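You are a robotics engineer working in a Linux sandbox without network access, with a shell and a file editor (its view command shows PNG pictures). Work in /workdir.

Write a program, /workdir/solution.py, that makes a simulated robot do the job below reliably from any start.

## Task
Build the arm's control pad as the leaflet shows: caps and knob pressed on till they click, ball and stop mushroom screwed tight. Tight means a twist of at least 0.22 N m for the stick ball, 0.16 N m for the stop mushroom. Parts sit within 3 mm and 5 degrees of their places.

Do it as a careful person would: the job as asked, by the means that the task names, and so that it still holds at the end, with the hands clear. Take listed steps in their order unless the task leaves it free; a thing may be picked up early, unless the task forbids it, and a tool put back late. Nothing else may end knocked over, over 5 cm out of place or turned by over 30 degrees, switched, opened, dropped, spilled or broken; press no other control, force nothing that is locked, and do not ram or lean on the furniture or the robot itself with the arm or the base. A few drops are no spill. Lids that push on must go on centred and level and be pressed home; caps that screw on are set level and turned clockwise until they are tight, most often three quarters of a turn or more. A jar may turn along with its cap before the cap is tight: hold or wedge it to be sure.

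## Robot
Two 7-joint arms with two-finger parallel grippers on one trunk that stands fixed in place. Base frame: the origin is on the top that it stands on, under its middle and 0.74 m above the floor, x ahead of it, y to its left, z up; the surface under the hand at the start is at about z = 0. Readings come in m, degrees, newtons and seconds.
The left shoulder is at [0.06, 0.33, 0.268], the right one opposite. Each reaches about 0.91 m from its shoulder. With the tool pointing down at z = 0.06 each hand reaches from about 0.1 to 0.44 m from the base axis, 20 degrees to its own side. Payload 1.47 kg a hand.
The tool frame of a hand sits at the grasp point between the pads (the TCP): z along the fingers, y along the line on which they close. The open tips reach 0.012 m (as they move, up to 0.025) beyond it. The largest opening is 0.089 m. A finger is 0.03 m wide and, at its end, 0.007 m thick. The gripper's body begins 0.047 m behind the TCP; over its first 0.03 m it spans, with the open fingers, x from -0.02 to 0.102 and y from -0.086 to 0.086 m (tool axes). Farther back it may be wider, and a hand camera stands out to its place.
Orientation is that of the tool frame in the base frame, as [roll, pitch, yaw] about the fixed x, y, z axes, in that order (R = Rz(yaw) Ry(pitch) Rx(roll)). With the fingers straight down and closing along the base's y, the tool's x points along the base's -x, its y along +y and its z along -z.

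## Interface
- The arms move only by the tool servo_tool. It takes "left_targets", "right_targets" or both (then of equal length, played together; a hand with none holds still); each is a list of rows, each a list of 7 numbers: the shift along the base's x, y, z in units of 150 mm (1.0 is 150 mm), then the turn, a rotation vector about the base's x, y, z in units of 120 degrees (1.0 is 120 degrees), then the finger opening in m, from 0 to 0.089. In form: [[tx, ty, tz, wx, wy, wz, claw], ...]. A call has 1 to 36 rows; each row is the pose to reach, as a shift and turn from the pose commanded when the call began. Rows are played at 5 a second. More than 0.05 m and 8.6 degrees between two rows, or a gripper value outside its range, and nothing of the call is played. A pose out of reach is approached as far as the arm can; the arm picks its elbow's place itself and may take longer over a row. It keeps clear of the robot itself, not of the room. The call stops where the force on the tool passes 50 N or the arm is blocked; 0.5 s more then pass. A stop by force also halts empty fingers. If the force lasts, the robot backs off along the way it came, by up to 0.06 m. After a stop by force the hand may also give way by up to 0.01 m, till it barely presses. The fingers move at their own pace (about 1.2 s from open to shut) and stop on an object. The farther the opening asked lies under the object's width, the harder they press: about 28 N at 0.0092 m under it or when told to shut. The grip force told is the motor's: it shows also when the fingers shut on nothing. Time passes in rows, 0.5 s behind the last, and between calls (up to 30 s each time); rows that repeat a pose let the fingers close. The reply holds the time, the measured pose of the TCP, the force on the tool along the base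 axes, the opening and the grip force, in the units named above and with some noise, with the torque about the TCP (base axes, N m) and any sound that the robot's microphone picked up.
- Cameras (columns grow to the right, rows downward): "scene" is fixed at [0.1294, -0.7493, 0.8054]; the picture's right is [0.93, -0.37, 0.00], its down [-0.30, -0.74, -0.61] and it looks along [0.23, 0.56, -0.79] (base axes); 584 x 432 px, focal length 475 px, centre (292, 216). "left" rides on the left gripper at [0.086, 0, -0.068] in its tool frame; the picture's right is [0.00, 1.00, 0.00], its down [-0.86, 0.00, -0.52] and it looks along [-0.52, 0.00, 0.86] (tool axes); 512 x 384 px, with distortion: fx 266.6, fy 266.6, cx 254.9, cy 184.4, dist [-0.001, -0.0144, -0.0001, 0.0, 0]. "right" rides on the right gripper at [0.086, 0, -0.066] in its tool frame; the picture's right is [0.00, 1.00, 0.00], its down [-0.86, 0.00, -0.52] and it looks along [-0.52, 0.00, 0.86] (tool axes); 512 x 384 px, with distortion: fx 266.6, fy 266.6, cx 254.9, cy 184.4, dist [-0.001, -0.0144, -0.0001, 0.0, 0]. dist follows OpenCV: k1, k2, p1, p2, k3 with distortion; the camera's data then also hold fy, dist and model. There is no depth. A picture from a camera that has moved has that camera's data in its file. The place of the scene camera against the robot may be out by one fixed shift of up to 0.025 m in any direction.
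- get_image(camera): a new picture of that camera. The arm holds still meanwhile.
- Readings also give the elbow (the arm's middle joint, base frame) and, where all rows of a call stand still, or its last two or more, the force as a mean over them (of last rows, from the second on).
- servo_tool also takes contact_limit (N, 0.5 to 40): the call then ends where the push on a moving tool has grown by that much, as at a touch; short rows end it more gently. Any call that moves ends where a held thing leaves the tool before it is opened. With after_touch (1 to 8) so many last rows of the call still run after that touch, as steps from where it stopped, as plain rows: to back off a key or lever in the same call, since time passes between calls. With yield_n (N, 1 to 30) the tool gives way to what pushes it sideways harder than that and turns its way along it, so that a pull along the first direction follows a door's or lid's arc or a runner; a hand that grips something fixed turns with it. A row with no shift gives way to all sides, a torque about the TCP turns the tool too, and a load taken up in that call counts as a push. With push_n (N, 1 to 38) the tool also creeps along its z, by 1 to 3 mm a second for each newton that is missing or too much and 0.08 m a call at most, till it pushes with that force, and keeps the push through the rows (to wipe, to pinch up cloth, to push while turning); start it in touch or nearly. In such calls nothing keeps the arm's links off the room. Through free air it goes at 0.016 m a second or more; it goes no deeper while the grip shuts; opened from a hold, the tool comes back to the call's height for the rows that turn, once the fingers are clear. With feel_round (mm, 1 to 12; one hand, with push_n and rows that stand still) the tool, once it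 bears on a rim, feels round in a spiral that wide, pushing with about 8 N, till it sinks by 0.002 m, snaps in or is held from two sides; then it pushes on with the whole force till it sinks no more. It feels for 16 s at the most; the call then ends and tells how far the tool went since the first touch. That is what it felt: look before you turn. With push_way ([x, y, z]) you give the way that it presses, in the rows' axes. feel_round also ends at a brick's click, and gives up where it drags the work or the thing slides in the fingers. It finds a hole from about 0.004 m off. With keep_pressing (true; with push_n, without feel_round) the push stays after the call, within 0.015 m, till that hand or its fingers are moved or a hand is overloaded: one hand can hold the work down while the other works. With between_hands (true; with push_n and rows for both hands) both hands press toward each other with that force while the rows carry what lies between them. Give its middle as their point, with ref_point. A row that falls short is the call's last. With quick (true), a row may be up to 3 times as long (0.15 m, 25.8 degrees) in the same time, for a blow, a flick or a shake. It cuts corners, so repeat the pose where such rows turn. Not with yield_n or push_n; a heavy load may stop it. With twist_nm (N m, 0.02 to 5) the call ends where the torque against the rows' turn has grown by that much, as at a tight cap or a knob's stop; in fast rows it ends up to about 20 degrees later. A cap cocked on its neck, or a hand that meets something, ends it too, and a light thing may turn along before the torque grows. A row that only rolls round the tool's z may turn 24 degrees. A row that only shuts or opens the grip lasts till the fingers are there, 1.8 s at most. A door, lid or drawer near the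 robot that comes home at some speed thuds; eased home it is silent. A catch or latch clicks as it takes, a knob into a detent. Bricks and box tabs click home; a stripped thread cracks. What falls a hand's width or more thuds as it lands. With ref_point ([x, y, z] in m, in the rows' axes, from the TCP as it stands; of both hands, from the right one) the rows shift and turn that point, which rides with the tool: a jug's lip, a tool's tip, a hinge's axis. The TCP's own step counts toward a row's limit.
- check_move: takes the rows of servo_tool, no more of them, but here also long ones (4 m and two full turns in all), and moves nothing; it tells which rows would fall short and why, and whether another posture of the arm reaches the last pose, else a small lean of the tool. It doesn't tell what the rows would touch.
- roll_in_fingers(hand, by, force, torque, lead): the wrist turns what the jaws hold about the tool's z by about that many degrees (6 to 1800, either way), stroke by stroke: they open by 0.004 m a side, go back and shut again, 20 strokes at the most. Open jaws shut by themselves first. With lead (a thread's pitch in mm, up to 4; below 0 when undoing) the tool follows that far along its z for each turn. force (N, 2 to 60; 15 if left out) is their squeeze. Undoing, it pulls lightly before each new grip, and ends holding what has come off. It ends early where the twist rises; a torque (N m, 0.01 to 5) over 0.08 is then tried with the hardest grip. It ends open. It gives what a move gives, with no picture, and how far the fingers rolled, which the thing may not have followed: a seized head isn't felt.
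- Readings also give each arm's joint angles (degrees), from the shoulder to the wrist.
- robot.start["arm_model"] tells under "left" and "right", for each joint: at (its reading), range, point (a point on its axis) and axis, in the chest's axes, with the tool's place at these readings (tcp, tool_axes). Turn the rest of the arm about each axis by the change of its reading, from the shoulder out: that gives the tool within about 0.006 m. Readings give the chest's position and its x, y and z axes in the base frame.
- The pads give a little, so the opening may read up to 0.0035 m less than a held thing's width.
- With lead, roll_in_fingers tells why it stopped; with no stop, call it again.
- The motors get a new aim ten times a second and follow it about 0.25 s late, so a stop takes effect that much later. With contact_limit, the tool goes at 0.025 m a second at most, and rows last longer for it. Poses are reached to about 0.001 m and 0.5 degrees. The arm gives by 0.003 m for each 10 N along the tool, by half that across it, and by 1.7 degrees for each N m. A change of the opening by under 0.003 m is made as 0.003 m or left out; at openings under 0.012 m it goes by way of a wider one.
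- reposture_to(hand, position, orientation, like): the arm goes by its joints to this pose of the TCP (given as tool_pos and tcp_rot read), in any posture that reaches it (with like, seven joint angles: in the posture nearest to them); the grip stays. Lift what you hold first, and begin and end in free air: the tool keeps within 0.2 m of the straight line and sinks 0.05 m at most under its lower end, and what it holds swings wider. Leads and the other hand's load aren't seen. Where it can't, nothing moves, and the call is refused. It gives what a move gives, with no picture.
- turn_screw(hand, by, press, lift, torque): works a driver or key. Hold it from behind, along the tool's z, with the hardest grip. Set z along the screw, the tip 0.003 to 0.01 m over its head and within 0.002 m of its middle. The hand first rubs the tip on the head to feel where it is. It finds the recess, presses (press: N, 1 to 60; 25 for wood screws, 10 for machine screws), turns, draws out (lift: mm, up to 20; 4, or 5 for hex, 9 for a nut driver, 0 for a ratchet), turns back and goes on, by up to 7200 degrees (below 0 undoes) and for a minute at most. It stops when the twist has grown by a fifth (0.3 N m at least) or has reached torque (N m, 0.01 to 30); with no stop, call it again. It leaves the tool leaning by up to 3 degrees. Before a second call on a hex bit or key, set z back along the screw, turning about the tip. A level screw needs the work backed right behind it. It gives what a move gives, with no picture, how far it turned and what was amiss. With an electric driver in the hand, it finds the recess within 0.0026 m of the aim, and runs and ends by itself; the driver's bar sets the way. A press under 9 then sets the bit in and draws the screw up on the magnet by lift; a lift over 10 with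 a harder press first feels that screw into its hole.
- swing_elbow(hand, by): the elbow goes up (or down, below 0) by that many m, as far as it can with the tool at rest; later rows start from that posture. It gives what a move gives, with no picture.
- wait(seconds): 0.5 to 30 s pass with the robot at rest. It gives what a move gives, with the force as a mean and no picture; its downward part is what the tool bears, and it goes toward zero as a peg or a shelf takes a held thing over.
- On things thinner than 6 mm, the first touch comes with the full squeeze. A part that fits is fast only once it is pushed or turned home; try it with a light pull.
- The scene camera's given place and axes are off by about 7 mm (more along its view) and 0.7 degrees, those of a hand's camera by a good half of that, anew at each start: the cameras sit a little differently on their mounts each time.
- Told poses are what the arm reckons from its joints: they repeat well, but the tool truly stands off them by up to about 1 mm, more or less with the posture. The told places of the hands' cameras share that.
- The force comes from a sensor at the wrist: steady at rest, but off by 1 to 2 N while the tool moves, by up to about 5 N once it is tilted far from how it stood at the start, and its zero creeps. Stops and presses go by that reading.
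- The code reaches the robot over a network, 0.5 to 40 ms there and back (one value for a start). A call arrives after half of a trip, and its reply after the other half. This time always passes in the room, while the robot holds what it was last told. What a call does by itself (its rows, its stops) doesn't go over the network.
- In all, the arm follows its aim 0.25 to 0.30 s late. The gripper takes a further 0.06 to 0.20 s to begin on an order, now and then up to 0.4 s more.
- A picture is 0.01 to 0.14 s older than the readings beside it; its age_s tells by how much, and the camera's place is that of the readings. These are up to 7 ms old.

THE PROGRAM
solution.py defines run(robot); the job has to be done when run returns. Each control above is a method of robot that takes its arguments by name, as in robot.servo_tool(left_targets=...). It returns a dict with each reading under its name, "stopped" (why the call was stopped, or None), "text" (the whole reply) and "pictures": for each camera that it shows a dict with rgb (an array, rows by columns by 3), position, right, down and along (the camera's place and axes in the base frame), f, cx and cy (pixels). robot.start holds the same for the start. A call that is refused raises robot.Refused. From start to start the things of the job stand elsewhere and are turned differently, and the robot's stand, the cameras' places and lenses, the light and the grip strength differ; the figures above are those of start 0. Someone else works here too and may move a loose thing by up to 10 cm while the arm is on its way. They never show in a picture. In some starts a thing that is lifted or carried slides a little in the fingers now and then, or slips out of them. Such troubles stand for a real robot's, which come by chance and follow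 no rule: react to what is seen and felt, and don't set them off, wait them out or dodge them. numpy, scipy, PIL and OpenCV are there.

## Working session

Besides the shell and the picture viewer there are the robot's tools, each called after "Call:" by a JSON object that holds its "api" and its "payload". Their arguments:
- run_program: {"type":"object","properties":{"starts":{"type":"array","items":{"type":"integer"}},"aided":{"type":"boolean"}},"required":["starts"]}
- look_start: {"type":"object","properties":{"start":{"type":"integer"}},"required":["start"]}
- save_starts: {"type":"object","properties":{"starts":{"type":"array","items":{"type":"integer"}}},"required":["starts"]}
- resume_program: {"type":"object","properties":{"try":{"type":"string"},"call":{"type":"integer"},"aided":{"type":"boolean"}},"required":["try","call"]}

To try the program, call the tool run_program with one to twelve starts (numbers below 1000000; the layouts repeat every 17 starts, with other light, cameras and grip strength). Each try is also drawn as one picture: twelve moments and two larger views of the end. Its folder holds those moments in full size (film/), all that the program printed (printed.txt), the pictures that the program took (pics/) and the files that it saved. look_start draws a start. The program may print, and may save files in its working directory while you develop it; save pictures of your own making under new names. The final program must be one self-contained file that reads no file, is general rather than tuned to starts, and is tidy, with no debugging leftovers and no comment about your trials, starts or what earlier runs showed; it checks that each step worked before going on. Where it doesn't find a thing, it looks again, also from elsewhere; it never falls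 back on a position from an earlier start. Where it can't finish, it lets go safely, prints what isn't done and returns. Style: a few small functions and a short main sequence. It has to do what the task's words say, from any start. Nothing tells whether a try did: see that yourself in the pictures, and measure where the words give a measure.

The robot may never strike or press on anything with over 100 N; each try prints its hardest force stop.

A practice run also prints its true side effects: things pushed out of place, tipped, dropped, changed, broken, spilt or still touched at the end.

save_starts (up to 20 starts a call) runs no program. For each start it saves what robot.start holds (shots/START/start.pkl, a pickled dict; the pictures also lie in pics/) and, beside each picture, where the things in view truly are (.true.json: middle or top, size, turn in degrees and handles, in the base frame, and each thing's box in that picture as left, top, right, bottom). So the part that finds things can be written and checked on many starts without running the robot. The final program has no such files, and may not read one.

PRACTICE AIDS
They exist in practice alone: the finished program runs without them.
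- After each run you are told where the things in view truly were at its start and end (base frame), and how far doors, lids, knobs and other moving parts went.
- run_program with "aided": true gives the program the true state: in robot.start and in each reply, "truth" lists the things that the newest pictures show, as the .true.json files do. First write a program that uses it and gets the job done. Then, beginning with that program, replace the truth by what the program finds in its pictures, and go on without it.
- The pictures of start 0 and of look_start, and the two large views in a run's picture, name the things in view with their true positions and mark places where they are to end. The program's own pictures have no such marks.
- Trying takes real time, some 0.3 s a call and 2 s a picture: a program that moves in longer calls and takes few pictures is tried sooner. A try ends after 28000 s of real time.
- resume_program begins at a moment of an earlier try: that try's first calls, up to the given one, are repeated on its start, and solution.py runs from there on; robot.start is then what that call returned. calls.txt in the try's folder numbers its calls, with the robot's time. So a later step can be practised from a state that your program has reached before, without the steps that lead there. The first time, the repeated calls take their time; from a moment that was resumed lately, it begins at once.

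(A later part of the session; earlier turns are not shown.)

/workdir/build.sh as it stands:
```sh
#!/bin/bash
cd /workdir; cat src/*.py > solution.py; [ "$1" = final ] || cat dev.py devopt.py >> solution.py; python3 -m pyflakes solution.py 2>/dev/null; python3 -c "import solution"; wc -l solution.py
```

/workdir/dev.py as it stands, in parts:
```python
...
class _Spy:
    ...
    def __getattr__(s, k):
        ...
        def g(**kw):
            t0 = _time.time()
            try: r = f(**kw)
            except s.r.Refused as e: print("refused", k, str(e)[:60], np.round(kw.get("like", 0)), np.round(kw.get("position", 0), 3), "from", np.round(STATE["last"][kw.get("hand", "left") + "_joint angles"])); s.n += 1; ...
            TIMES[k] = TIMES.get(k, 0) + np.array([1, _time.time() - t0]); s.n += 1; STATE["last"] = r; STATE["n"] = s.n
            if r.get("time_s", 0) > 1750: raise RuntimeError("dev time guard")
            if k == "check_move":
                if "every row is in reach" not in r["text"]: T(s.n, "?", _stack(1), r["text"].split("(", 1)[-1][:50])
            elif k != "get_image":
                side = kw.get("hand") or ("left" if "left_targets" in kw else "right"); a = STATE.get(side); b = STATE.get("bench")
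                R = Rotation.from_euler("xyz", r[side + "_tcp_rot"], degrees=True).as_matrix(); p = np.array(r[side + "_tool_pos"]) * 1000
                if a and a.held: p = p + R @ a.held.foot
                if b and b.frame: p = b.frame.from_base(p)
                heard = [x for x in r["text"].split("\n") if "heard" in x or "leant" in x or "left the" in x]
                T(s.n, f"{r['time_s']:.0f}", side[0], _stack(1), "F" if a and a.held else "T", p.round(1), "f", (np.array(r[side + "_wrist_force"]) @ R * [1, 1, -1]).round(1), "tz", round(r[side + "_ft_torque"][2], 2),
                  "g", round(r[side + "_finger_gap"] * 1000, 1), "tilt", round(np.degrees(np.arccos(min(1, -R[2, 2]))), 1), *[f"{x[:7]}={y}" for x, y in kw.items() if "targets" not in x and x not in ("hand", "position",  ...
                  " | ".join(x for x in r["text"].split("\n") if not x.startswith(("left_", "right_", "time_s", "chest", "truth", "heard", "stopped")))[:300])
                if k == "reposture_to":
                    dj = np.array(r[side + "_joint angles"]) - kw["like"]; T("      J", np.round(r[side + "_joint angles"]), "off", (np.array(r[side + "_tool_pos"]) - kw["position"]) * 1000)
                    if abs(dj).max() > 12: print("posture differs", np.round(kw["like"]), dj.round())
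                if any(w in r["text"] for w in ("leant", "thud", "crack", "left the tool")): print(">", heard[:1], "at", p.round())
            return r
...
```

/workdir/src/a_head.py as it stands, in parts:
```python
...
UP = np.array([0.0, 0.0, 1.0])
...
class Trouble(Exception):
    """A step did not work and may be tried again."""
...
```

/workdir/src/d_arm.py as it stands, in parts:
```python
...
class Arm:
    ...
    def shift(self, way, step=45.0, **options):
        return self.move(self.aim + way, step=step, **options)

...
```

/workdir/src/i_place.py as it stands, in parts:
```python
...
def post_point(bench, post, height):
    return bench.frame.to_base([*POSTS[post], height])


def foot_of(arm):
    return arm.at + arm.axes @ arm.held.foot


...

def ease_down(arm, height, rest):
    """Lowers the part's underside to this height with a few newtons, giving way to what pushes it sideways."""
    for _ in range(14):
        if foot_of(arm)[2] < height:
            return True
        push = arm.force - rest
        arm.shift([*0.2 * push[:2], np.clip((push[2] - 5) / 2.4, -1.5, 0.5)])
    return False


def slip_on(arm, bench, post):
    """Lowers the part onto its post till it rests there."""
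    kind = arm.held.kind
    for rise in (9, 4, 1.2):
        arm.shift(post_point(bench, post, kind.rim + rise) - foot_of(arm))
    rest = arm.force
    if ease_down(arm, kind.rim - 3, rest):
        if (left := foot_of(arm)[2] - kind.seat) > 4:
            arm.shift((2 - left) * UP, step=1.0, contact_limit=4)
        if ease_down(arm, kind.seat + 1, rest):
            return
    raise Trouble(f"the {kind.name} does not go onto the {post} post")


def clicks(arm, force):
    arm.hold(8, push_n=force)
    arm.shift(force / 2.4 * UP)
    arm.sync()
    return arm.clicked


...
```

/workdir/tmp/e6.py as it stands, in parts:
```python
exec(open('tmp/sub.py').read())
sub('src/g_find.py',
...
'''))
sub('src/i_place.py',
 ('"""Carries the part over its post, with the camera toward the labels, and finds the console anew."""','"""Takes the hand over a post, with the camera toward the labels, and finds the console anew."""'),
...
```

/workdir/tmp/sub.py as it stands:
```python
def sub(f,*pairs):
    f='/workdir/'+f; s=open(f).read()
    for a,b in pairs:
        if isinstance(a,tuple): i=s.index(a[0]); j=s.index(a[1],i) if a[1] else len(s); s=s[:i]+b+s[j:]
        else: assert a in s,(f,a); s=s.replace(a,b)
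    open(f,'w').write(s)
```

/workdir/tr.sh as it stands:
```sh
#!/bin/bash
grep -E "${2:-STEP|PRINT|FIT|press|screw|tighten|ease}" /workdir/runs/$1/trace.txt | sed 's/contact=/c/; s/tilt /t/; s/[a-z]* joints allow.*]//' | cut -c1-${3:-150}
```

```bash
cd /workdir; t=runs/036_start6/trace.txt; show(){ awk -v a=$1 -v b=$2 '{ if ($1+0>0) n=$1+0; if (n>=a && n<=b) print }' $t | sed 's/[a-z]* joints allow.*]//' | cut -c1-170; echo; }; show 83 90; show 140 156; show 420 445; cat > sh.sh <<'E'
#!/bin/bash
awk -v a=$2 -v b=$3 '{ if ($1+0>0) n=$1+0; if (n>=a && n<=b) print }' /workdir/runs/$1/trace.txt | sed 's/[a-z]* joints allow.*]//' | cut -c1-${4:-160}
E
chmod +x sh.sh
```

```text
83 120 l sits_on/go_over T [ 49.6  20.8 140.1] f [-0.1  0.1  0.1] tz 0.0 g 43.6 tilt 0.2  
      J [ 42. -10.   4. 143.   1.  47.  90.] off [0.14 0.46 0.1 ]
84 LOOK 22 sits_on/go_over
   FIT sits_on ring shift(tool) [0.19 0.27 0.  ] in tool [ -0.29   0.43 104.1 ] tilt 0.0 share 0.74
   RESULT sits_on True
==== STEP ring GRIP [ 348.87  110.99 -134.81]
85 122 l take_any/hover/grip T [ 50.   20.8 140.2] f [-0.2  0.1  0. ] tz 0.0 g 55.7 tilt 0.2  
86 124 l fetch/take_any/hover T [-158.1    2.7  141.9] f [-0.1  0.  -0.1] tz 0.0 g 55.7 tilt 0.2  
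      J [ 14.  -3.   1. 136.   0.  48.  45.] off [ 0.44  0.82 -0.27]
87 126 l fetch/take_any/hover T [-342.6 -130.8  140.5] f [-0.1 -0.  -0.1] tz 0.0 g 55.7 tilt 0.2  
      J [ -1.   4. -14. 128.   1.  48.  -1.] off [-0.    0.86  0.5 ]
PRINT posture differs [-15.   3.   0. 128.   0.  48.   0.] [ 13.   0. -14.  -0.   1.   0.  -1.]
88 LOOK 23 take_any/take/seen_again
89 128 l fetch/take_any/take T [-340.5 -130.    62.4] f [-0.1  0.1  0. ] tz 0.0 g 55.7 tilt 0.1  
90 LOOK 24 take_any/take/seen_again

140 LOOK 33 take_any/take/seen_again
141 192 l fetch/take_any/take T [-306.6  119.1   63.4] f [ 0.1  0.1 -0.2] tz 0.01 g 56.1 tilt 0.1  
142 LOOK 34 take_any/take/seen_again
143 196 l fetch/take_any/take T [-306.7  119.6   27.4] f [-0.3  0.1  0.2] tz 0.01 g 56.1 tilt 0.1 contact=5  
144 198 l take_any/take/grip T [-306.7  119.7   27.5] f [-0.1  0.1  0.4] tz 0.0 g 33.7 tilt 0.4  
145 199 l take_any/take/lift F [-306.8  120.1  113.2] f [-0.2  0.2  0. ] tz 0.0 g 33.7 tilt 0.4  
146 200 l go_over F [-230.7  128.5  124.8] f [-0.9  3.7  1.6] tz -0.02 g 18.7 tilt 0.3 stopped (): the held thing left the tool; the commanded pose is now th heard: thud 
      J [ 16.  22.  -1. 102.   1.  57.  14.] off [140.38  96.8  -13.89]
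PRINT posture differs [ 32.   4.  -1. 123.   0.  53.  50.] [-16.  17.  -0. -21.   1.   4. -36.]
PRINT > ['heard: thud'] at [-231.  128.  125.]
PRINT Trying again: the ring is no longer in the fingers.
147 202 l fetch/search/grip T [-232.6  128.2  152.4] f [-0.1  0.1  0.1] tz 0.0 g 88.9 tilt 0.2  
148 204 l fetch/search T [-254.4  145.2  220. ] f [0.  0.2 0.2] tz 0.0 g 88.9 tilt 0.1  
      J [13. 23.  1. 87. -0. 69.  0.] off [-0.34 -0.51  0.  ]
149 LOOK 35 fetch/search
150 206 l take_any/hover/grip T [-255.3  145.4  219.8] f [-0.1  0.1 -0. ] tz 0.0 g 56.1 tilt 0.1  
151 208 l fetch/take_any/hover T [-274.3  128.4  139.9] f [-0.3  0.3  0. ] tz 0.0 g 56.1 tilt 0.1  
      J [13. 27. -2. 96.  1. 57. 10.] off [ 0.04 -0.03 -0.1 ]
152 LOOK 36 take_any/take/seen_again
153 210 l fetch/take_any/take T [-273.2  128.    62.9] f [-0.1  0.1  0.1] tz 0.0 g 56.1 tilt 0.1  
154 LOOK 37 take_any/take/seen_again
155 213 l fetch/take_any/take T [-274.2  128.6   26.7] f [-0.1  0.2  0. ] tz 0.0 g 56.1 tilt 0.1 contact=5  
156 214 l take_any/take/grip T [-274.3  128.5   26.7] f [-0.2  0.   0.1] tz 0.0 g 33.2 tilt 0.4  

420 659 l  F [-84.6 -22.9  74. ] f [ 0.1  0.7 -0.1] tz 0.0 g 21.1 tilt 0.1  
421 660 l  F [-85.4 -23.4  70.9] f [ 0.3  0.7 -0.2] tz -0.01 g 21.1 tilt 0.1  
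422 661 l ease_down F [-85.4 -23.2  69.7] f [ 0.1  0.8 -0.1] tz -0.01 g 21.1 tilt 0.1  
423 662 l ease_down F [-85.4 -23.   68.4] f [0.6 1.  1.8] tz -0.01 g 21.1 tilt 0.1  
424 663 l ease_down F [-85.4 -23.1  68.3] f [0.8 1.4 2.8] tz -0.01 g 21.1 tilt 0.1  
425 664 l ease_down F [-85.3 -23.   68.1] f [1.1 2.3 5. ] tz -0.01 g 21.1 tilt 0.1  
426 665 l ease_down F [-85.4 -23.2  65.7] f [ 0.5  0.9 -0.2] tz -0.01 g 21.1 tilt 0.1  
427 667 l  F [-85.2 -23.1  65.4] f [0.4 0.8 0.4] tz 0.0 g 21.1 tilt 0.1 contact=4 row 4 (): touch by as much as was asked; the commanded pose now lies o 
428 668 l ease_down F [-85.1 -23.   65.3] f [0.8 1.6 2.5] tz 0.0 g 21.1 tilt 0.1  
429 669 l ease_down F [-85.  -23.2  63.1] f [-0.   0.6 -0.1] tz 0.0 g 21.1 tilt 0.1  
430 670 l ease_down F [-85.  -22.9  61.1] f [ 0.1  0.8 -0. ] tz 0.0 g 21.1 tilt 0.1  
431 671 l ease_down F [-85.  -23.   59.9] f [0.3 0.7 0.1] tz 0.0 g 21.1 tilt 0.1  
432 672 l ease_down F [-85.1 -23.2  58.9] f [ 0.1  0.7 -0. ] tz 0.0 g 21.1 tilt 0.1  
433 673 l ease_down F [-84.9 -23.1  56.3] f [ 0.3  0.6 -0. ] tz -0.01 g 21.1 tilt 0.1  
434 674 l ease_down F [-84.9 -23.2  55.7] f [ 0.1  0.6 -0. ] tz 0.0 g 21.1 tilt 0.1  
435 675 l ease_down F [-84.8 -23.4  54.4] f [ 0.1  0.7 -0. ] tz -0.01 g 21.1 tilt 0.1  
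436 676 l ease_down F [-85.1 -23.2  52. ] f [-0.   0.6 -0. ] tz 0.0 g 21.1 tilt 0.1  
437 677 l ease_down F [-85.1 -23.2  51.1] f [ 0.1  0.8 -0. ] tz 0.0 g 21.1 tilt 0.1  
438 678 l ease_down F [-85.1 -23.5  49.9] f [-0.   0.7 -0.1] tz -0.01 g 21.1 tilt 0.1  
439 678 l ease_down F [-85.1 -23.4  47.9] f [ 0.1  0.7 -0.1] tz 0.0 g 21.1 tilt 0.1  
440 680 l ease_down F [-84.9 -23.4  46.6] f [-0.   0.6 -0.2] tz -0.01 g 21.1 tilt 0.1  
441 680 l ease_down F [-85.1 -23.4  44.4] f [ 0.1  0.6 -0.2] tz -0.01 g 21.1 tilt 0.1  
PRINT Trying again: the dust disc does not go onto the MOVE post.
442 682 l recover/lift F [-85.  -23.5 112.1] f [ 0.1  0.6 -0.1] tz -0.01 g 21.1 tilt 0.0  
443 686 l recover/set_down F [-239.6   -0.2  114.4] f [-0.4 -0.4 -0.2] tz 0.01 g 21.1 tilt 0.2  
      J [  6.   5.  -0. 126.   0.  49.  20.] off [ 0.46  0.08 -0.32]
444 687 l recover/set_down F [-238.5   -1.2   35.4] f [-0.5 -0.3 -0.1] tz -0.01 g 21.1 tilt 0.4  
445 689 l recover/set_down F [-239.5   -0.9    6.6] f [-0.5 -0.6 -0.1] tz 0.0 g 21.1 tilt 0.4 contact=5  
```

View /workdir/runs/036_start115/film.png

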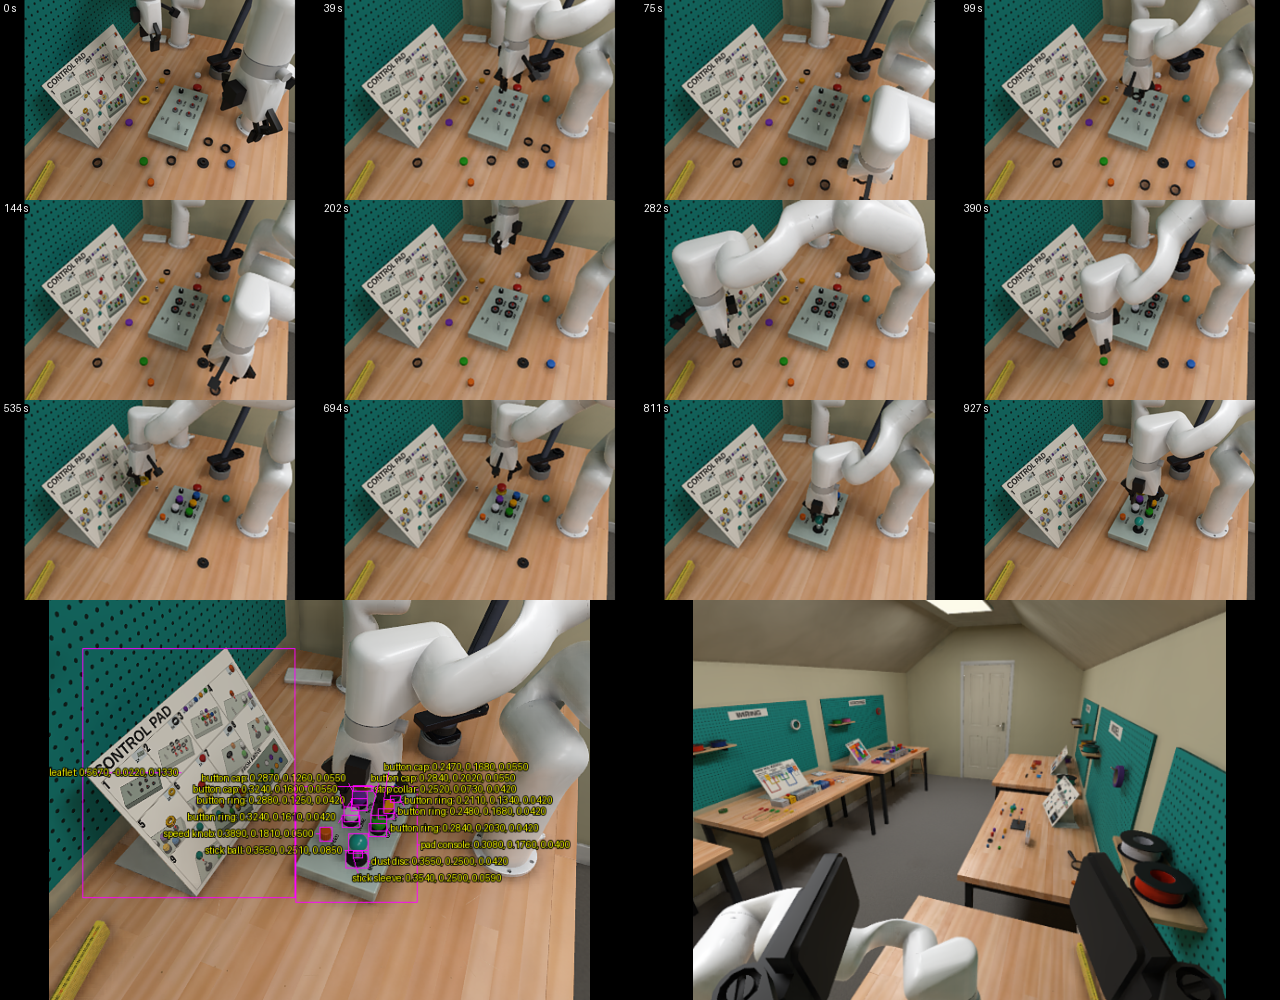

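```bash
cd /workdir; cat > tmp/e7.py <<'E'
exec(open('tmp/sub.py').read())
sub('src/i_place.py',(('def ease_down(','def clicks'),'''def slip_on(arm, bench, post):
    """Lowers the part onto its post till it rests there: with a few newtons, and giving way to what pushes it sideways."""
    kind = arm.held.kind
    for rise in (9, 4, 1.2):
        arm.shift(post_point(bench, post, kind.rim + rise) - foot_of(arm))
    rest = arm.force
    for _ in range(12 + int(kind.rim - kind.seat) // 2):
        height, push = foot_of(arm)[2], arm.force - rest
        if height < kind.seat + 1:
            return
        if kind.seat + 4 < height < kind.rim - 3 and push[2] < 1:
            arm.shift((kind.seat + 2 - height) * UP, step=1.0, contact_limit=4)
        else:
            arm.shift([*0.2 * push[:2], np.clip((push[2] - 5) / 2.4, -1.5, 0.5)])
    raise Trouble(f"the {kind.name} does not go onto the {post} post")


'''))
sub('dev.py',('if abs(dj).max() > 12:','if abs(dj).max() > 25 and not r["stopped"]:'))
E
python3 tmp/e7.py; ./build.sh
```

```text
1280 solution.py
```

Call:
{"api": "run_program", "payload": {"starts": [204,205,206,207,208,212,214,215,216,218,219,220], "aided": true}}

```text
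start 204: the program ran to its end; ended at 834 s after 484 calls; force stops 0; side effects: none; picture: runs/037_start204/film.png
truly, at the start (base frame, m): pad console middle [0.352, -0.195, 0.04], turned -87.0 degrees; button ring middle [0.253, -0.518, 0.006], turned 93.0 degrees; button ring middle [0.171, -0.308, 0.006], turned -104.0 degrees; button ring middle [0.15, -0.053, 0.006], turned -10.0 degrees; button ring middle [0.5, -0.157, 0.006], turned 84.0 degrees; button ring middle [0.479, -0.086, 0.006], turned -145.0 degrees; dust disc middle [0.507, 0.049, 0.006], turned 91.0 degrees; stick sleeve middle [0.211, -0.049, 0.011], turned 83.0 degrees; stop collar middle [0.427, -0.411, 0.006], turned -138.0 degrees; button cap middle [0.233, 0.052, 0.01], turned 47.0 degrees; button cap middle [0.227, -0.259, 0.01], turned -99.0 degrees; button cap middle [0.485, -0.309, 0.01], turned 145.0 degrees; stick ball middle [0.456, -0.498, 0.016], turned -130.0 degrees; stop mushroom middle [0.254, -0.422, 0.014], turned -144.0 degrees; speed knob middle [0.469, -0.012, 0.01], turned -110.0 degrees; leaflet middle [0.651, -0.188, 0.133], turned -92.0 degrees
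truly, at the end (base frame, m): pad console middle [0.352, -0.195, 0.04], turned -87.0 degrees; button ring middle [0.321, -0.297, 0.042], turned -131.0 degrees; button ring middle [0.318, -0.247, 0.042], turned -8.0 degrees; button ring middle [0.316, -0.197, 0.042], turned 61.0 degrees; button ring middle [0.376, -0.243, 0.042], turned 126.0 degrees; button ring middle [0.374, -0.193, 0.042], turned -72.0 degrees; dust disc middle [0.325, -0.112, 0.042], turned -35.0 degrees; stick sleeve middle [0.325, -0.112, 0.059], turned -49.0 degrees; stop collar middle [0.395, -0.305, 0.042], turned -34.0 degrees; button cap middle [0.316, -0.197, 0.055], turned 76.0 degrees; button cap middle [0.319, -0.247, 0.055], turned 51.0 degrees; button cap middle [0.322, -0.297, 0.055], turned -28.0 degrees; button cap middle [0.374, -0.194, 0.055], turned -145.0 degrees; button cap middle [0.377, -0.244, 0.055], turned -48.0 degrees; stick ball middle [0.325, -0.112, 0.085], turned 136.0 degrees; stop mushroom middle [0.394, -0.305, 0.063], turned -32.0 degrees
78 Trying again: the ring is not where it was seen.
124 Trying again: something is in the way beside the ring.
483 The control pad is built.
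484 {'get_image': [84.0, 117.0], 'reposture_to': [87.0, 216.0], 'servo_tool': [310.0, 685.0], 'roll_in_fingers': [3.0, 317.0]} cpu 119 pictures 83 real 1619 sim 834

start 205: the program ran to its end; ended at 935 s after 555 calls; force stops 0; side effects: none; picture: runs/037_start205/film.png
truly, at the start (base frame, m): pad console middle [0.354, 0.194, 0.04], turned -134.0 degrees; button ring middle [0.065, 0.078, 0.006], turned -56.0 degrees; button ring middle [0.226, 0.271, 0.006], turned 91.0 degrees; button ring middle [0.452, 0.372, 0.006], turned -90.0 degrees; button ring middle [0.328, -0.042, 0.006], turned -128.0 degrees; button ring middle [0.302, 0.469, 0.006], turned 120.0 degrees; dust disc middle [0.613, 0.378, 0.006], turned 26.0 degrees; stop collar middle [0.093, -0.087, 0.006], turned -41.0 degrees; button cap middle [0.553, 0.289, 0.01], turned -25.0 degrees; button cap middle [0.466, 0.112, 0.01], turned -177.0 degrees; button cap middle [0.084, 0.162, 0.01], turned -148.0 degrees; button cap middle [0.176, 0.362, 0.01], turned -98.0 degrees; stop mushroom middle [0.11, 0.01, 0.014], turned -62.0 degrees; speed knob middle [0.524, 0.354, 0.01], turned -45.0 degrees; leaflet middle [0.559, -0.022, 0.133], turned -137.0 degrees
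truly, at the end (base frame, m): pad console middle [0.354, 0.195, 0.04], turned -134.0 degrees; button ring middle [0.334, 0.143, 0.042], turned -71.0 degrees; button ring middle [0.328, 0.22, 0.042], turned 158.0 degrees; button ring middle [0.258, 0.148, 0.042], turned 21.0 degrees; button ring middle [0.369, 0.18, 0.042], turned 122.0 degrees; button ring middle [0.294, 0.184, 0.042], turned 136.0 degrees; dust disc middle [0.397, 0.271, 0.042], turned -111.0 degrees; stick sleeve middle [0.397, 0.27, 0.059], turned -144.0 degrees; stop collar middle [0.302, 0.089, 0.042], turned 91.0 degrees; button cap middle [0.328, 0.22, 0.055], turned 26.0 degrees; button cap middle [0.293, 0.184, 0.055], turned 49.0 degrees; button cap middle [0.258, 0.148, 0.055], turned -113.0 degrees; button cap middle [0.369, 0.179, 0.055], turned -19.0 degrees; button cap middle [0.335, 0.143, 0.055], turned -66.0 degrees; stick ball middle [0.397, 0.271, 0.085], turned -41.0 degrees; speed knob middle [0.434, 0.203, 0.05], turned 177.0 degrees
140 Trying again: the ring is not where it was seen.
144 Trying again: the ring is not where it was seen.
554 The control pad is built.
555 {'get_image': [98.0, 149.0], 'reposture_to': [107.0, 257.0], 'servo_tool': [347.0, 802.0], 'roll_in_fingers': [3.0, 339.0]} cpu 116 pictures 97 real 1795 sim 935

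start 206: the program ran to its end; ended at 853 s after 487 calls; force stops 0; side effects: none; picture: runs/037_start206/film.png
truly, at the start (base frame, m): pad console middle [0.36, -0.25, 0.04], turned -90.0 degrees; button ring middle [0.465, -0.499, 0.006], turned 49.0 degrees; button ring middle [0.489, 0.042, 0.006], turned -97.0 degrees; button ring middle [0.185, 0.036, 0.006], turned 126.0 degrees; button ring middle [0.251, -0.431, 0.006], turned -6.0 degrees; button ring middle [0.51, -0.288, 0.006], turned -35.0 degrees; dust disc middle [0.307, -0.012, 0.006], turned 176.0 degrees; stop collar middle [0.38, -0.535, 0.006], turned -121.0 degrees; button cap middle [0.226, -0.159, 0.01], turned 65.0 degrees; button cap middle [0.348, -0.458, 0.01], turned 79.0 degrees; button cap middle [0.196, -0.372, 0.01], turned -175.0 degrees; button cap middle [0.25, 0.067, 0.01], turned 82.0 degrees; stop mushroom middle [0.507, -0.38, 0.014], turned -75.0 degrees; speed knob middle [0.5, -0.171, 0.01], turned -127.0 degrees; small spool middle [0.74, 0.11, 0.527], turned -90.0 degrees; leaflet middle [0.671, -0.283, 0.133], turned -89.0 degrees
truly, at the end (base frame, m): pad console middle [0.36, -0.25, 0.04], turned -90.0 degrees; button ring middle [0.324, -0.25, 0.042], turned 162.0 degrees; button ring middle [0.324, -0.35, 0.042], turned -48.0 degrees; button ring middle [0.325, -0.3, 0.042], turned 144.0 degrees; button ring middle [0.382, -0.299, 0.042], turned 172.0 degrees; button ring middle [0.382, -0.25, 0.042], turned 11.0 degrees; dust disc middle [0.338, -0.166, 0.042], turned 31.0 degrees; stick sleeve middle [0.338, -0.165, 0.059], turned -170.0 degrees; stop collar middle [0.396, -0.363, 0.042], turned 2.0 degrees; button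 cap middle [0.324, -0.25, 0.055], turned 118.0 degrees; button cap middle [0.324, -0.3, 0.055], turned -165.0 degrees; button cap middle [0.324, -0.35, 0.055], turned -171.0 degrees; button cap middle [0.382, -0.25, 0.055], turned -69.0 degrees; button cap middle [0.382, -0.3, 0.055], turned 107.0 degrees; stick ball middle [0.338, -0.165, 0.085], turned -75.0 degrees; stop mushroom middle [0.396, -0.362, 0.063], turned 27.0 degrees
226 Trying again: the amber cap has moved in the fingers.
486 The control pad is built.
487 {'get_image': [85.0, 125.0], 'reposture_to': [81.0, 213.0], 'servo_tool': [318.0, 711.0], 'roll_in_fingers': [3.0, 318.0]} cpu 115 pictures 84 real 1634 sim 853

start 207: the program ran to its end; ended at 963 s after 542 calls; force stops 0; side effects: none; picture: runs/037_start207/film.png
truly, at the start (base frame, m): pad console middle [0.356, -0.3, 0.04], turned -90.0 degrees; button ring middle [0.42, -0.484, 0.006], turned -52.0 degrees; button ring middle [0.5, -0.289, 0.006], turned -138.0 degrees; button ring middle [0.369, -0.104, 0.006], turned -122.0 degrees; button ring middle [0.476, -0.129, 0.006], turned -88.0 degrees; button ring middle [0.445, 0.007, 0.006], turned -85.0 degrees; dust disc middle [0.341, 0.148, 0.006], turned -129.0 degrees; button cap middle [0.162, -0.194, 0.01], turned 61.0 degrees; button cap middle [0.093, -0.253, 0.01], turned 69.0 degrees; button cap middle [0.309, -0.057, 0.01], turned 148.0 degrees; button cap middle [0.384, -0.58, 0.01], turned -152.0 degrees; button cap middle [0.579, 0.012, 0.01], turned -65.0 degrees; stop mushroom middle [0.177, -0.267, 0.014], turned -163.0 degrees; speed knob middle [0.443, -0.07, 0.01], turned -71.0 degrees; leaflet middle [0.639, -0.291, 0.133], turned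 -89.0 degrees; small spool middle [0.74, 0.11, 0.527], turned -90.0 degrees
truly, at the end (base frame, m): pad console middle [0.355, -0.3, 0.04], turned -91.0 degrees; button ring middle [0.319, -0.299, 0.042], turned 171.0 degrees; button ring middle [0.377, -0.3, 0.042], turned -109.0 degrees; button ring middle [0.377, -0.351, 0.042], turned -65.0 degrees; button ring middle [0.318, -0.399, 0.042], turned -37.0 degrees; dust disc middle [0.334, -0.215, 0.042], turned 82.0 degrees; stick sleeve middle [0.334, -0.215, 0.059], turned -139.0 degrees; stop collar middle [0.39, -0.413, 0.042], turned 94.0 degrees; button cap middle [0.319, -0.299, 0.055], turned 98.0 degrees; button cap middle [0.319, -0.349, 0.055], turned 92.0 degrees; button cap middle [0.318, -0.399, 0.055], turned -170.0 degrees; button cap middle [0.377, -0.3, 0.055], turned -25.0 degrees; button cap middle [0.377, -0.35, 0.055], turned -7.0 degrees; stick ball middle [0.334, -0.215, 0.085], turned -52.0 degrees; stop mushroom middle [0.39, -0.412, 0.063], turned -42.0 degrees; speed knob middle [0.408, -0.238, 0.05], turned 165.0 degrees
213 Trying again: the purple cap has moved in the fingers.
438 !! fasten failed ('mushroom', 'STOP')
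438 Trying again: the mushroom is not home yet.
541 The control pad is built.
542 {'get_image': [95.0, 132.0], 'reposture_to': [111.0, 231.0], 'servo_tool': [329.0, 669.0], 'roll_in_fingers': [7.0, 367.0]} cpu 126 pictures 94 real 1657 sim 964

start 208: the program ran to its end; ended at 791 s after 456 calls; force stops 0; side effects: none; picture: runs/037_start208/film.png
truly, at the start (base frame, m): pad console middle [0.352, -0.212, 0.04], turned -97.0 degrees; button ring middle [0.187, -0.252, 0.006], turned -13.0 degrees; button ring middle [0.161, 0.135, 0.006], turned 166.0 degrees; button ring middle [0.349, 0.156, 0.006], turned 14.0 degrees; button ring middle [0.118, -0.082, 0.006], turned 53.0 degrees; button ring middle [0.35, -0.006, 0.006], turned 31.0 degrees; dust disc middle [0.221, -0.001, 0.006], turned 85.0 degrees; stick sleeve middle [0.273, -0.408, 0.011], turned 8.0 degrees; stop collar middle [0.252, -0.546, 0.006], turned 17.0 degrees; button cap middle [0.184, -0.152, 0.01], turned 74.0 degrees; button cap middle [0.553, -0.478, 0.01], turned 68.0 degrees; button cap middle [0.497, -0.132, 0.01], turned -82.0 degrees; button cap middle [0.484, -0.184, 0.01], turned 157.0 degrees; button cap middle [0.508, 0.005, 0.01], turned 59.0 degrees; stick ball middle [0.49, -0.464, 0.016], turned 87.0 degrees; stop mushroom middle [0.431, -0.455, 0.014], turned 90.0 degrees
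truly, at the end (base frame, m): pad console middle [0.352, -0.212, 0.04], turned -97.0 degrees; button ring middle [0.316, -0.207, 0.042], turned -112.0 degrees; button ring middle [0.31, -0.256, 0.042], turned 171.0 degrees; button ring middle [0.303, -0.306, 0.042], turned 38.0 degrees; button ring middle [0.374, -0.214, 0.042], turned 67.0 degrees; dust disc middle [0.341, -0.124, 0.042], turned -75.0 degrees; stick sleeve middle [0.341, -0.124, 0.059], turned -65.0 degrees; stop collar middle [0.374, -0.327, 0.042], turned 148.0 degrees; button cap middle [0.316, -0.207, 0.055], turned 101.0 degrees; button cap middle [0.31, -0.257, 0.055], turned 178.0 degrees; button cap middle [0.304, -0.306, 0.055], turned -23.0 degrees; button cap middle [0.374, -0.214, 0.055], turned -149.0 degrees; button cap middle [0.367, -0.264, 0.055], turned 105.0 degrees; stick ball middle [0.341, -0.124, 0.085], turned -21.0 degrees; stop mushroom middle [0.374, -0.327, 0.063], turned -168.0 degrees; speed knob middle [0.411, -0.157, 0.05], turned 114.0 degrees
455 The control pad is built.
456 {'get_image': [83.0, 115.0], 'reposture_to': [82.0, 191.0], 'servo_tool': [288.0, 597.0], 'roll_in_fingers': [3.0, 309.0]} cpu 108 pictures 82 real 1454 sim 791

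start 212: the program ran to its end; ended at 640 s after 381 calls; force stops 0; side effects: none; picture: runs/037_start212/film.png
truly, at the start (base frame, m): pad console middle [0.354, -0.201, 0.04], turned -91.0 degrees; button ring middle [0.083, -0.246, 0.006], turned 40.0 degrees; button ring middle [0.315, 0.055, 0.006], turned -5.0 degrees; button ring middle [0.444, 0.158, 0.006], turned -86.0 degrees; button ring middle [0.484, -0.029, 0.006], turned -127.0 degrees; button ring middle [0.478, 0.098, 0.006], turned -84.0 degrees; dust disc middle [0.145, 0.038, 0.006], turned -83.0 degrees; stick sleeve middle [0.52, -0.397, 0.011], turned 91.0 degrees; stop collar middle [0.496, -0.222, 0.006], turned 1.0 degrees; button cap middle [0.101, -0.1, 0.01], turned 124.0 degrees; button cap middle [0.432, -0.598, 0.01], turned -153.0 degrees; button cap middle [0.083, 0.052, 0.01], turned 88.0 degrees; button cap middle [0.198, -0.38, 0.01], turned 80.0 degrees; button cap middle [0.223, -0.104, 0.01], turned -3.0 degrees; stick ball middle [0.393, -0.438, 0.016], turned -107.0 degrees; stop mushroom middle [0.291, -0.528, 0.014], turned -178.0 degrees
truly, at the end (base frame, m): pad console middle [0.354, -0.201, 0.04], turned -91.0 degrees; button ring middle [0.083, -0.246, 0.006], turned 40.0 degrees; button ring middle [0.376, -0.25, 0.042], turned 28.0 degrees; button ring middle [0.317, -0.251, 0.042], turned -47.0 degrees; button ring middle [0.377, -0.201, 0.042], turned -83.0 degrees; button ring middle [0.319, -0.2, 0.042], turned -41.0 degrees; stick sleeve middle [0.52, -0.397, 0.011], turned 91.0 degrees; stop collar middle [0.496, -0.222, 0.006], turned 1.0 degrees; button cap middle [0.101, -0.1, 0.01], turned 124.0 degrees;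 button cap middle [0.432, -0.598, 0.01], turned -153.0 degrees; button cap middle [0.083, 0.052, 0.01], turned 88.0 degrees; button cap middle [0.198, -0.38, 0.01], turned 80.0 degrees; button cap middle [0.223, -0.104, 0.01], turned -3.0 degrees; stick ball middle [0.393, -0.438, 0.016], turned -107.0 degrees; stop mushroom middle [0.291, -0.528, 0.014], turned -178.0 degrees; speed knob middle [0.421, 0.024, 0.01], turned 132.0 degrees
154 Trying again: the fingers did not get down beside the ring.
159 Trying again: the ring is out of reach.
254 Trying again: something is in the way beside the ring.
259 Trying again: the ring is out of reach.
294 Trying again: something is in the way beside the ring.
299 Trying again: the ring is out of reach.
334 Trying again: something is in the way beside the ring.
339 Trying again: the ring is out of reach.
375 Trying again: something is in the way beside the ring.
380 Trying again: the ring is out of reach.
380 Stopped: the ring does not get home on the TURN post. Not done: ring on TURN, white cap on HOME, purple cap on SLOW, green cap on GRIP, amber cap on DROP, blue cap on TURN, knob on SPEED, collar on STOP, mushroom on STOP, dust disc on MOVE, sleeve on MOVE, ball on MOVE
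381 {'get_image': [71.0, 104.0], 'reposture_to': [151.0, 298.0], 'servo_tool': [159.0, 353.0]} cpu 189 pictures 70 real 1126 sim 640

start 214: the program ran to its end; ended at 934 s after 547 calls; force stops 0; side effects: none; picture: runs/037_start214/film.png
truly, at the start (base frame, m): pad console middle [0.354, -0.229, 0.04], turned -93.0 degrees; button ring middle [0.583, -0.489, 0.006], turned 68.0 degrees; button ring middle [0.513, -0.13, 0.006], turned -49.0 degrees; button ring middle [0.474, 0.062, 0.006], turned 144.0 degrees; button ring middle [0.503, -0.325, 0.006], turned -10.0 degrees; button ring middle [0.312, -0.012, 0.006], turned -68.0 degrees; dust disc middle [0.06, -0.091, 0.006], turned -84.0 degrees; stick sleeve middle [0.48, -0.438, 0.011], turned -159.0 degrees; button cap middle [0.225, -0.194, 0.01], turned 97.0 degrees; button cap middle [0.145, -0.283, 0.01], turned 35.0 degrees; button cap middle [0.174, -0.196, 0.01], turned 165.0 degrees; button cap middle [0.169, -0.085, 0.01], turned 135.0 degrees; stick ball middle [0.407, -0.452, 0.016], turned 74.0 degrees; stop mushroom middle [0.317, -0.445, 0.014], turned 3.0 degrees; speed knob middle [0.556, 0.114, 0.01], turned 133.0 degrees; leaflet middle [0.664, -0.224, 0.133], turned -94.0 degrees
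truly, at the end (base frame, m): pad console middle [0.354, -0.229, 0.04], turned -93.0 degrees; button ring middle [0.312, -0.326, 0.042], turned -177.0 degrees; button ring middle [0.376, -0.229, 0.042], turned -6.0 degrees; button ring middle [0.315, -0.276, 0.042], turned -171.0 degrees; button ring middle [0.318, -0.227, 0.042], turned -63.0 degrees; button ring middle [0.373, -0.279, 0.042], turned -32.0 degrees; dust disc middle [0.336, -0.143, 0.042], turned -116.0 degrees; stick sleeve middle [0.337, -0.143, 0.059], turned 123.0 degrees; stop collar middle [0.384, -0.342, 0.042], turned 91.0 degrees; button cap middle [0.318, -0.227, 0.055], turned 35.0 degrees; button cap middle [0.315, -0.277, 0.055], turned 161.0 degrees; button cap middle [0.312, -0.326, 0.055], turned 92.0 degrees; button cap middle [0.375, -0.23, 0.055], turned -156.0 degrees; button cap middle [0.373, -0.28, 0.055], turned 156.0 degrees; stick ball middle [0.336, -0.143, 0.085], turned -30.0 degrees; stop mushroom middle [0.383, -0.342, 0.063], turned 116.0 degrees
134 Trying again: the ring is not where it was seen.
161 Trying again: the ring is not where it was seen.
165 Trying again: the ring is not where it was seen.
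546 The control pad is built.
547 {'get_image': [102.0, 148.0], 'reposture_to': [118.0, 250.0], 'servo_tool': [324.0, 653.0], 'roll_in_fingers': [3.0, 300.0]} cpu 137 pictures 101 real 1642 sim 934

start 215: the program ran to its end; ended at 959 s after 565 calls; force stops 0; side effects: none; picture: runs/037_start215/film.png
truly, at the start (base frame, m): pad console middle [0.346, -0.211, 0.04], turned -92.0 degrees; button ring middle [0.495, -0.293, 0.006], turned 97.0 degrees; button ring middle [0.321, -0.016, 0.006], turned -155.0 degrees; button ring middle [0.479, -0.079, 0.006], turned 163.0 degrees; button ring middle [0.194, -0.15, 0.006], turned 78.0 degrees; button ring middle [0.372, 0.082, 0.006], turned -14.0 degrees; dust disc middle [0.314, 0.161, 0.006], turned -114.0 degrees; button cap middle [0.177, 0.125, 0.01], turned -83.0 degrees; button cap middle [0.223, -0.48, 0.01], turned 41.0 degrees; button cap middle [0.065, -0.249, 0.01], turned 172.0 degrees; button cap middle [0.578, -0.426, 0.01], turned 162.0 degrees; button cap middle [0.223, 0.025, 0.01], turned -176.0 degrees; stick ball middle [0.318, -0.466, 0.016], turned 88.0 degrees; stop mushroom middle [0.436, -0.423, 0.014], turned -127.0 degrees; speed knob middle [0.148, -0.094, 0.01], turned 156.0 degrees; leaflet middle [0.651, -0.16, 0.133], turned -84.0 degrees
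truly, at the end (base frame, m): pad console middle [0.347, -0.211, 0.04], turned -92.0 degrees; button ring middle [0.311, -0.209, 0.042], turned -137.0 degrees; button ring middle [0.369, -0.211, 0.042], turned 79.0 degrees; button ring middle [0.308, -0.309, 0.042], turned 21.0 degrees; dust disc middle [0.327, -0.125, 0.042], turned 91.0 degrees; stick sleeve middle [0.328, -0.125, 0.059], turned 135.0 degrees; stop collar middle [0.379, -0.325, 0.042], turned -139.0 degrees; button cap middle [0.311, -0.21, 0.055], turned -71.0 degrees; button cap middle [0.309, -0.26, 0.055], turned 172.0 degrees; button cap middle [0.307, -0.31, 0.055], turned 174.0 degrees; button cap middle [0.369, -0.212, 0.055], turned 1.0 degrees; stick ball middle [0.327, -0.125, 0.085], turned -37.0 degrees; stop mushroom middle [0.379, -0.324, 0.063], turned -29.0 degrees; speed knob middle [0.401, -0.151, 0.05], turned -6.0 degrees; leaflet middle [0.651, -0.16, 0.133], turned -84.0 degrees
564 The control pad is built.
565 {'get_image': [105.0, 157.0], 'reposture_to': [129.0, 270.0], 'servo_tool': [328.0, 661.0], 'roll_in_fingers': [3.0, 304.0]} cpu 140 pictures 104 real 1694 sim 959

start 216: the program ran to its end; ended at 855 s after 509 calls; force stops 0; side effects: none; picture: runs/037_start216/film.png
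truly, at the start (base frame, m): pad console middle [0.325, 0.17, 0.04], turned -135.0 degrees; button ring middle [0.28, 0.307, 0.006], turned 51.0 degrees; button ring middle [0.709, 0.24, 0.006], turned -45.0 degrees; button ring middle [0.422, 0.369, 0.006], turned 47.0 degrees; button ring middle [0.329, 0.38, 0.006], turned -180.0 degrees; dust disc middle [0.567, 0.427, 0.006], turned -133.0 degrees; stick sleeve middle [0.431, 0.096, 0.011], turned 95.0 degrees; stop collar middle [0.157, -0.175, 0.006], turned 171.0 degrees; button cap middle [0.377, 0.018, 0.01], turned 95.0 degrees; button cap middle [0.091, 0.104, 0.01], turned -13.0 degrees; button cap middle [0.482, 0.119, 0.01], turned -35.0 degrees; button cap middle [0.212, 0.362, 0.01], turned -16.0 degrees; button cap middle [0.52, 0.336, 0.01], turned 6.0 degrees; stick ball middle [0.283, -0.055, 0.016], turned 106.0 degrees; stop mushroom middle [0.167, 0.281, 0.014], turned 153.0 degrees; speed knob middle [0.257, 0.409, 0.01], turned -146.0 degrees
truly, at the end (base frame, m): pad console middle [0.325, 0.17, 0.04], turned -135.0 degrees; button ring middle [0.265, 0.16, 0.042], turned -90.0 degrees; button ring middle [0.341, 0.154, 0.042], turned -17.0 degrees; button ring middle [0.23, 0.125, 0.042], turned -41.0 degrees; button ring middle [0.3, 0.195, 0.042], turned 88.0 degrees; button ring middle [0.306, 0.119, 0.042], turned -146.0 degrees; dust disc middle [0.369, 0.245, 0.042], turned 80.0 degrees; stick sleeve middle [0.37, 0.245, 0.059], turned -26.0 degrees; stop collar middle [0.271, 0.065, 0.042], turned -62.0 degrees; button cap middle [0.3, 0.195, 0.055], turned -86.0 degrees; button cap middle [0.264, 0.16, 0.055], turned 105.0 degrees; button cap middle [0.229, 0.124,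 0.055], turned -33.0 degrees; button cap middle [0.341, 0.154, 0.055], turned 17.0 degrees; button cap middle [0.305, 0.119, 0.055], turned 50.0 degrees; stick ball middle [0.37, 0.246, 0.085], turned 20.0 degrees; stop mushroom middle [0.271, 0.065, 0.063], turned -132.0 degrees
508 The control pad is built.
509 {'get_image': [90.0, 124.0], 'reposture_to': [102.0, 238.0], 'servo_tool': [314.0, 710.0], 'roll_in_fingers': [3.0, 343.0]} cpu 117 pictures 89 real 1689 sim 856

start 218: the program ran to its end; ended at 863 s after 502 calls; force stops 0; side effects: none; picture: runs/037_start218/film.png
truly, at the start (base frame, m): pad console middle [0.336, 0.094, 0.04], turned -135.0 degrees; button ring middle [0.171, -0.175, 0.006], turned -43.0 degrees; button ring middle [0.249, 0.284, 0.006], turned 149.0 degrees; button ring middle [0.448, 0.016, 0.006], turned 142.0 degrees; button ring middle [0.325, -0.108, 0.006], turned 136.0 degrees; button ring middle [0.544, 0.33, 0.006], turned 173.0 degrees; dust disc middle [0.589, 0.226, 0.006], turned -82.0 degrees; stick sleeve middle [0.19, -0.062, 0.011], turned -86.0 degrees; stop collar middle [0.277, -0.225, 0.006], turned 177.0 degrees; button cap middle [0.19, 0.179, 0.01], turned 26.0 degrees; button cap middle [0.12, -0.025, 0.01], turned 168.0 degrees; button cap middle [0.386, -0.022, 0.01], turned -61.0 degrees; button cap middle [0.084, -0.111, 0.01], turned -24.0 degrees; button cap middle [0.349, 0.296, 0.01], turned 46.0 degrees; stick ball middle [0.084, -0.216, 0.016], turned 69.0 degrees; stop mushroom middle [0.013, 0.199, 0.014], turned 61.0 degrees
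truly, at the end (base frame, m): pad console middle [0.336, 0.094, 0.04], turned -135.0 degrees; button ring middle [0.24, 0.048, 0.042], turned 81.0 degrees; button ring middle [0.317, 0.042, 0.042], turned -152.0 degrees; button ring middle [0.276, 0.084, 0.042], turned 68.0 degrees; button ring middle [0.352, 0.079, 0.042], turned -89.0 degrees; button ring middle [0.311, 0.119, 0.042], turned -142.0 degrees; dust disc middle [0.381, 0.17, 0.042], turned 158.0 degrees; stick sleeve middle [0.38, 0.169, 0.059], turned -135.0 degrees; stop collar middle [0.283, -0.011, 0.042], turned -69.0 degrees; button cap middle [0.311, 0.119, 0.055], turned 120.0 degrees; button cap middle [0.275, 0.083, 0.055], turned -116.0 degrees; button cap middle [0.24, 0.048, 0.055], turned 32.0 degrees; button cap middle [0.352, 0.078, 0.055], turned 109.0 degrees; button cap middle [0.317, 0.043, 0.055], turned 108.0 degrees; stick ball middle [0.38, 0.17, 0.085], turned -9.0 degrees; stop mushroom middle [0.283, -0.011, 0.063], turned -140.0 degrees
27 Trying again: the ring is not where it was seen.
501 The control pad is built.
502 {'get_image': [89.0, 126.0], 'reposture_to': [85.0, 211.0], 'servo_tool': [325.0, 713.0], 'roll_in_fingers': [3.0, 325.0]} cpu 123 pictures 88 real 1637 sim 863

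start 219: the program ran to its end; ended at 929 s after 527 calls; force stops 0; side effects: none; picture: runs/037_start219/film.png
truly, at the start (base frame, m): pad console middle [0.36, -0.2, 0.04], turned -90.0 degrees; button ring middle [0.281, -0.461, 0.006], turned 166.0 degrees; button ring middle [0.174, 0.105, 0.006], turned -93.0 degrees; button ring middle [0.111, -0.204, 0.006], turned -157.0 degrees; button ring middle [0.437, -0.513, 0.006], turned 86.0 degrees; button ring middle [0.326, -0.007, 0.006], turned 103.0 degrees; dust disc middle [0.228, -0.024, 0.006], turned -98.0 degrees; stop collar middle [0.228, -0.289, 0.006], turned 13.0 degrees; button cap middle [0.358, 0.164, 0.01], turned -16.0 degrees; button cap middle [0.522, -0.487, 0.01], turned 98.0 degrees; button cap middle [0.489, -0.204, 0.01], turned -70.0 degrees; button cap middle [0.1, -0.136, 0.01], turned -3.0 degrees; button cap middle [0.143, -0.066, 0.01], turned -39.0 degrees; stick ball middle [0.211, -0.213, 0.016], turned -86.0 degrees; stop mushroom middle [0.36, -0.407, 0.014], turned 107.0 degrees; speed knob middle [0.454, 0.025, 0.01], turned -76.0 degrees
truly, at the end (base frame, m): pad console middle [0.36, -0.2, 0.04], turned -90.0 degrees; button ring middle [0.324, -0.199, 0.042], turned -78.0 degrees; button ring middle [0.324, -0.299, 0.042], turned -159.0 degrees; button ring middle [0.381, -0.2, 0.042], turned 111.0 degrees; dust disc middle [0.338, -0.115, 0.042], turned 112.0 degrees; stick sleeve middle [0.337, -0.115, 0.059], turned -93.0 degrees; stop collar middle [0.396, -0.312, 0.042], turned 75.0 degrees; button cap middle [0.324, -0.2, 0.055], turned 15.0 degrees; button cap middle [0.324, -0.25, 0.055], turned -153.0 degrees; button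 cap middle [0.324, -0.3, 0.055], turned -7.0 degrees; button cap middle [0.382, -0.2, 0.055], turned 13.0 degrees; button cap middle [0.382, -0.25, 0.055], turned -42.0 degrees; stick ball middle [0.338, -0.115, 0.085], turned 122.0 degrees; stop mushroom middle [0.396, -0.312, 0.063], turned -100.0 degrees; speed knob middle [0.412, -0.138, 0.05], turned 152.0 degrees; leaflet middle [0.648, -0.104, 0.133], turned -88.0 degrees
92 Trying again: the ring has moved in the fingers.
373 Trying again: the collar has moved in the fingers.
526 The control pad is built.
527 {'get_image': [95.0, 140.0], 'reposture_to': [95.0, 247.0], 'servo_tool': [334.0, 779.0], 'roll_in_fingers': [3.0, 305.0]} cpu 132 pictures 94 real 1775 sim 929

start 220: the program ran to its end; ended at 1752 s after 1021 calls; force stops 0; side effects: none; picture: runs/037_start220/film.png
truly, at the start (base frame, m): pad console middle [0.292, -0.063, 0.04], turned -46.0 degrees; button ring middle [0.536, -0.096, 0.006], turned 50.0 degrees; button ring middle [0.215, -0.187, 0.006], turned -85.0 degrees; button ring middle [0.167, -0.269, 0.006], turned 33.0 degrees; button ring middle [-0.092, 0.132, 0.006], turned 51.0 degrees; dust disc middle [0.24, 0.185, 0.006], turned 42.0 degrees; stick sleeve middle [0.112, 0.013, 0.011], turned 67.0 degrees; stop collar middle [0.47, -0.23, 0.006], turned -120.0 degrees; button cap middle [0.058, 0.077, 0.01], turned 18.0 degrees; button cap middle [0.331, -0.29, 0.01], turned 110.0 degrees; button cap middle [0.362, 0.042, 0.01], turned 124.0 degrees; button cap middle [0.483, -0.141, 0.01], turned 117.0 degrees; button cap middle [0.161, -0.146, 0.01], turned 119.0 degrees; stick ball middle [0.451, -0.026, 0.016], turned -53.0 degrees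; stop mushroom middle [0.046, -0.173, 0.014], turned 16.0 degrees; speed knob middle [0.133, 0.062, 0.01], turned -91.0 degrees
truly, at the end (base frame, m): pad console middle [0.292, -0.063, 0.04], turned -46.0 degrees; button ring middle [0.301, -0.124, 0.042], turned -173.0 degrees; button ring middle [0.307, -0.048, 0.042], turned -134.0 degrees; button ring middle [0.342, -0.085, 0.042], turned 119.0 degrees; button ring middle [0.267, -0.088, 0.042], turned 137.0 degrees; button ring middle [-0.092, 0.132, 0.006], turned 51.0 degrees; dust disc middle [0.24, 0.185, 0.006], turned 42.0 degrees; stick sleeve middle [0.112, 0.013, 0.011], turned 67.0 degrees; stop collar middle [0.47, -0.23, 0.006], turned -120.0 degrees; button cap middle [0.058, 0.077, 0.01], turned 18.0 degrees; button cap middle [0.331, -0.29, 0.01], turned 110.0 degrees; button cap middle [0.362, 0.042, 0.01], turned 124.0 degrees; button cap middle [0.483, -0.141, 0.01], turned 117.0 degrees; button cap middle [0.161, -0.146, 0.01], turned 119.0 degrees; stick ball middle [0.451, -0.026, 0.016], turned -53.0 degrees; stop mushroom middle [0.046, -0.173, 0.014], turned 16.0 degrees
295 Trying again: the ring is out of reach.
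429 Trying again: the ring is out of reach.
554 Trying again: the ring is out of reach.
679 Trying again: the ring is out of reach.
804 Trying again: the ring is out of reach.
929 Trying again: the ring is out of reach.
1021 .rows(rows), **options))
              ~~~~~~~~~~~~~~~~~~~~~^^^^^^^^^^^^^^^^^^^^^^^^^^^^^^
  File "solution.py", line 1227, in g
    if r.get("time_s", 0) > 1750: raise RuntimeError("dev time guard")
                                  ^^^^^^^^^^^^^^^^^^^^^^^^^^^^^^^^^^^^
RuntimeError: dev time guard

1021 {'get_image': [70.0, 102.0], 'reposture_to': [184.0, 343.0], 'servo_tool': [767.0, 1267.0]} cpu 684 pictures 69 real 2612 sim 1752
```

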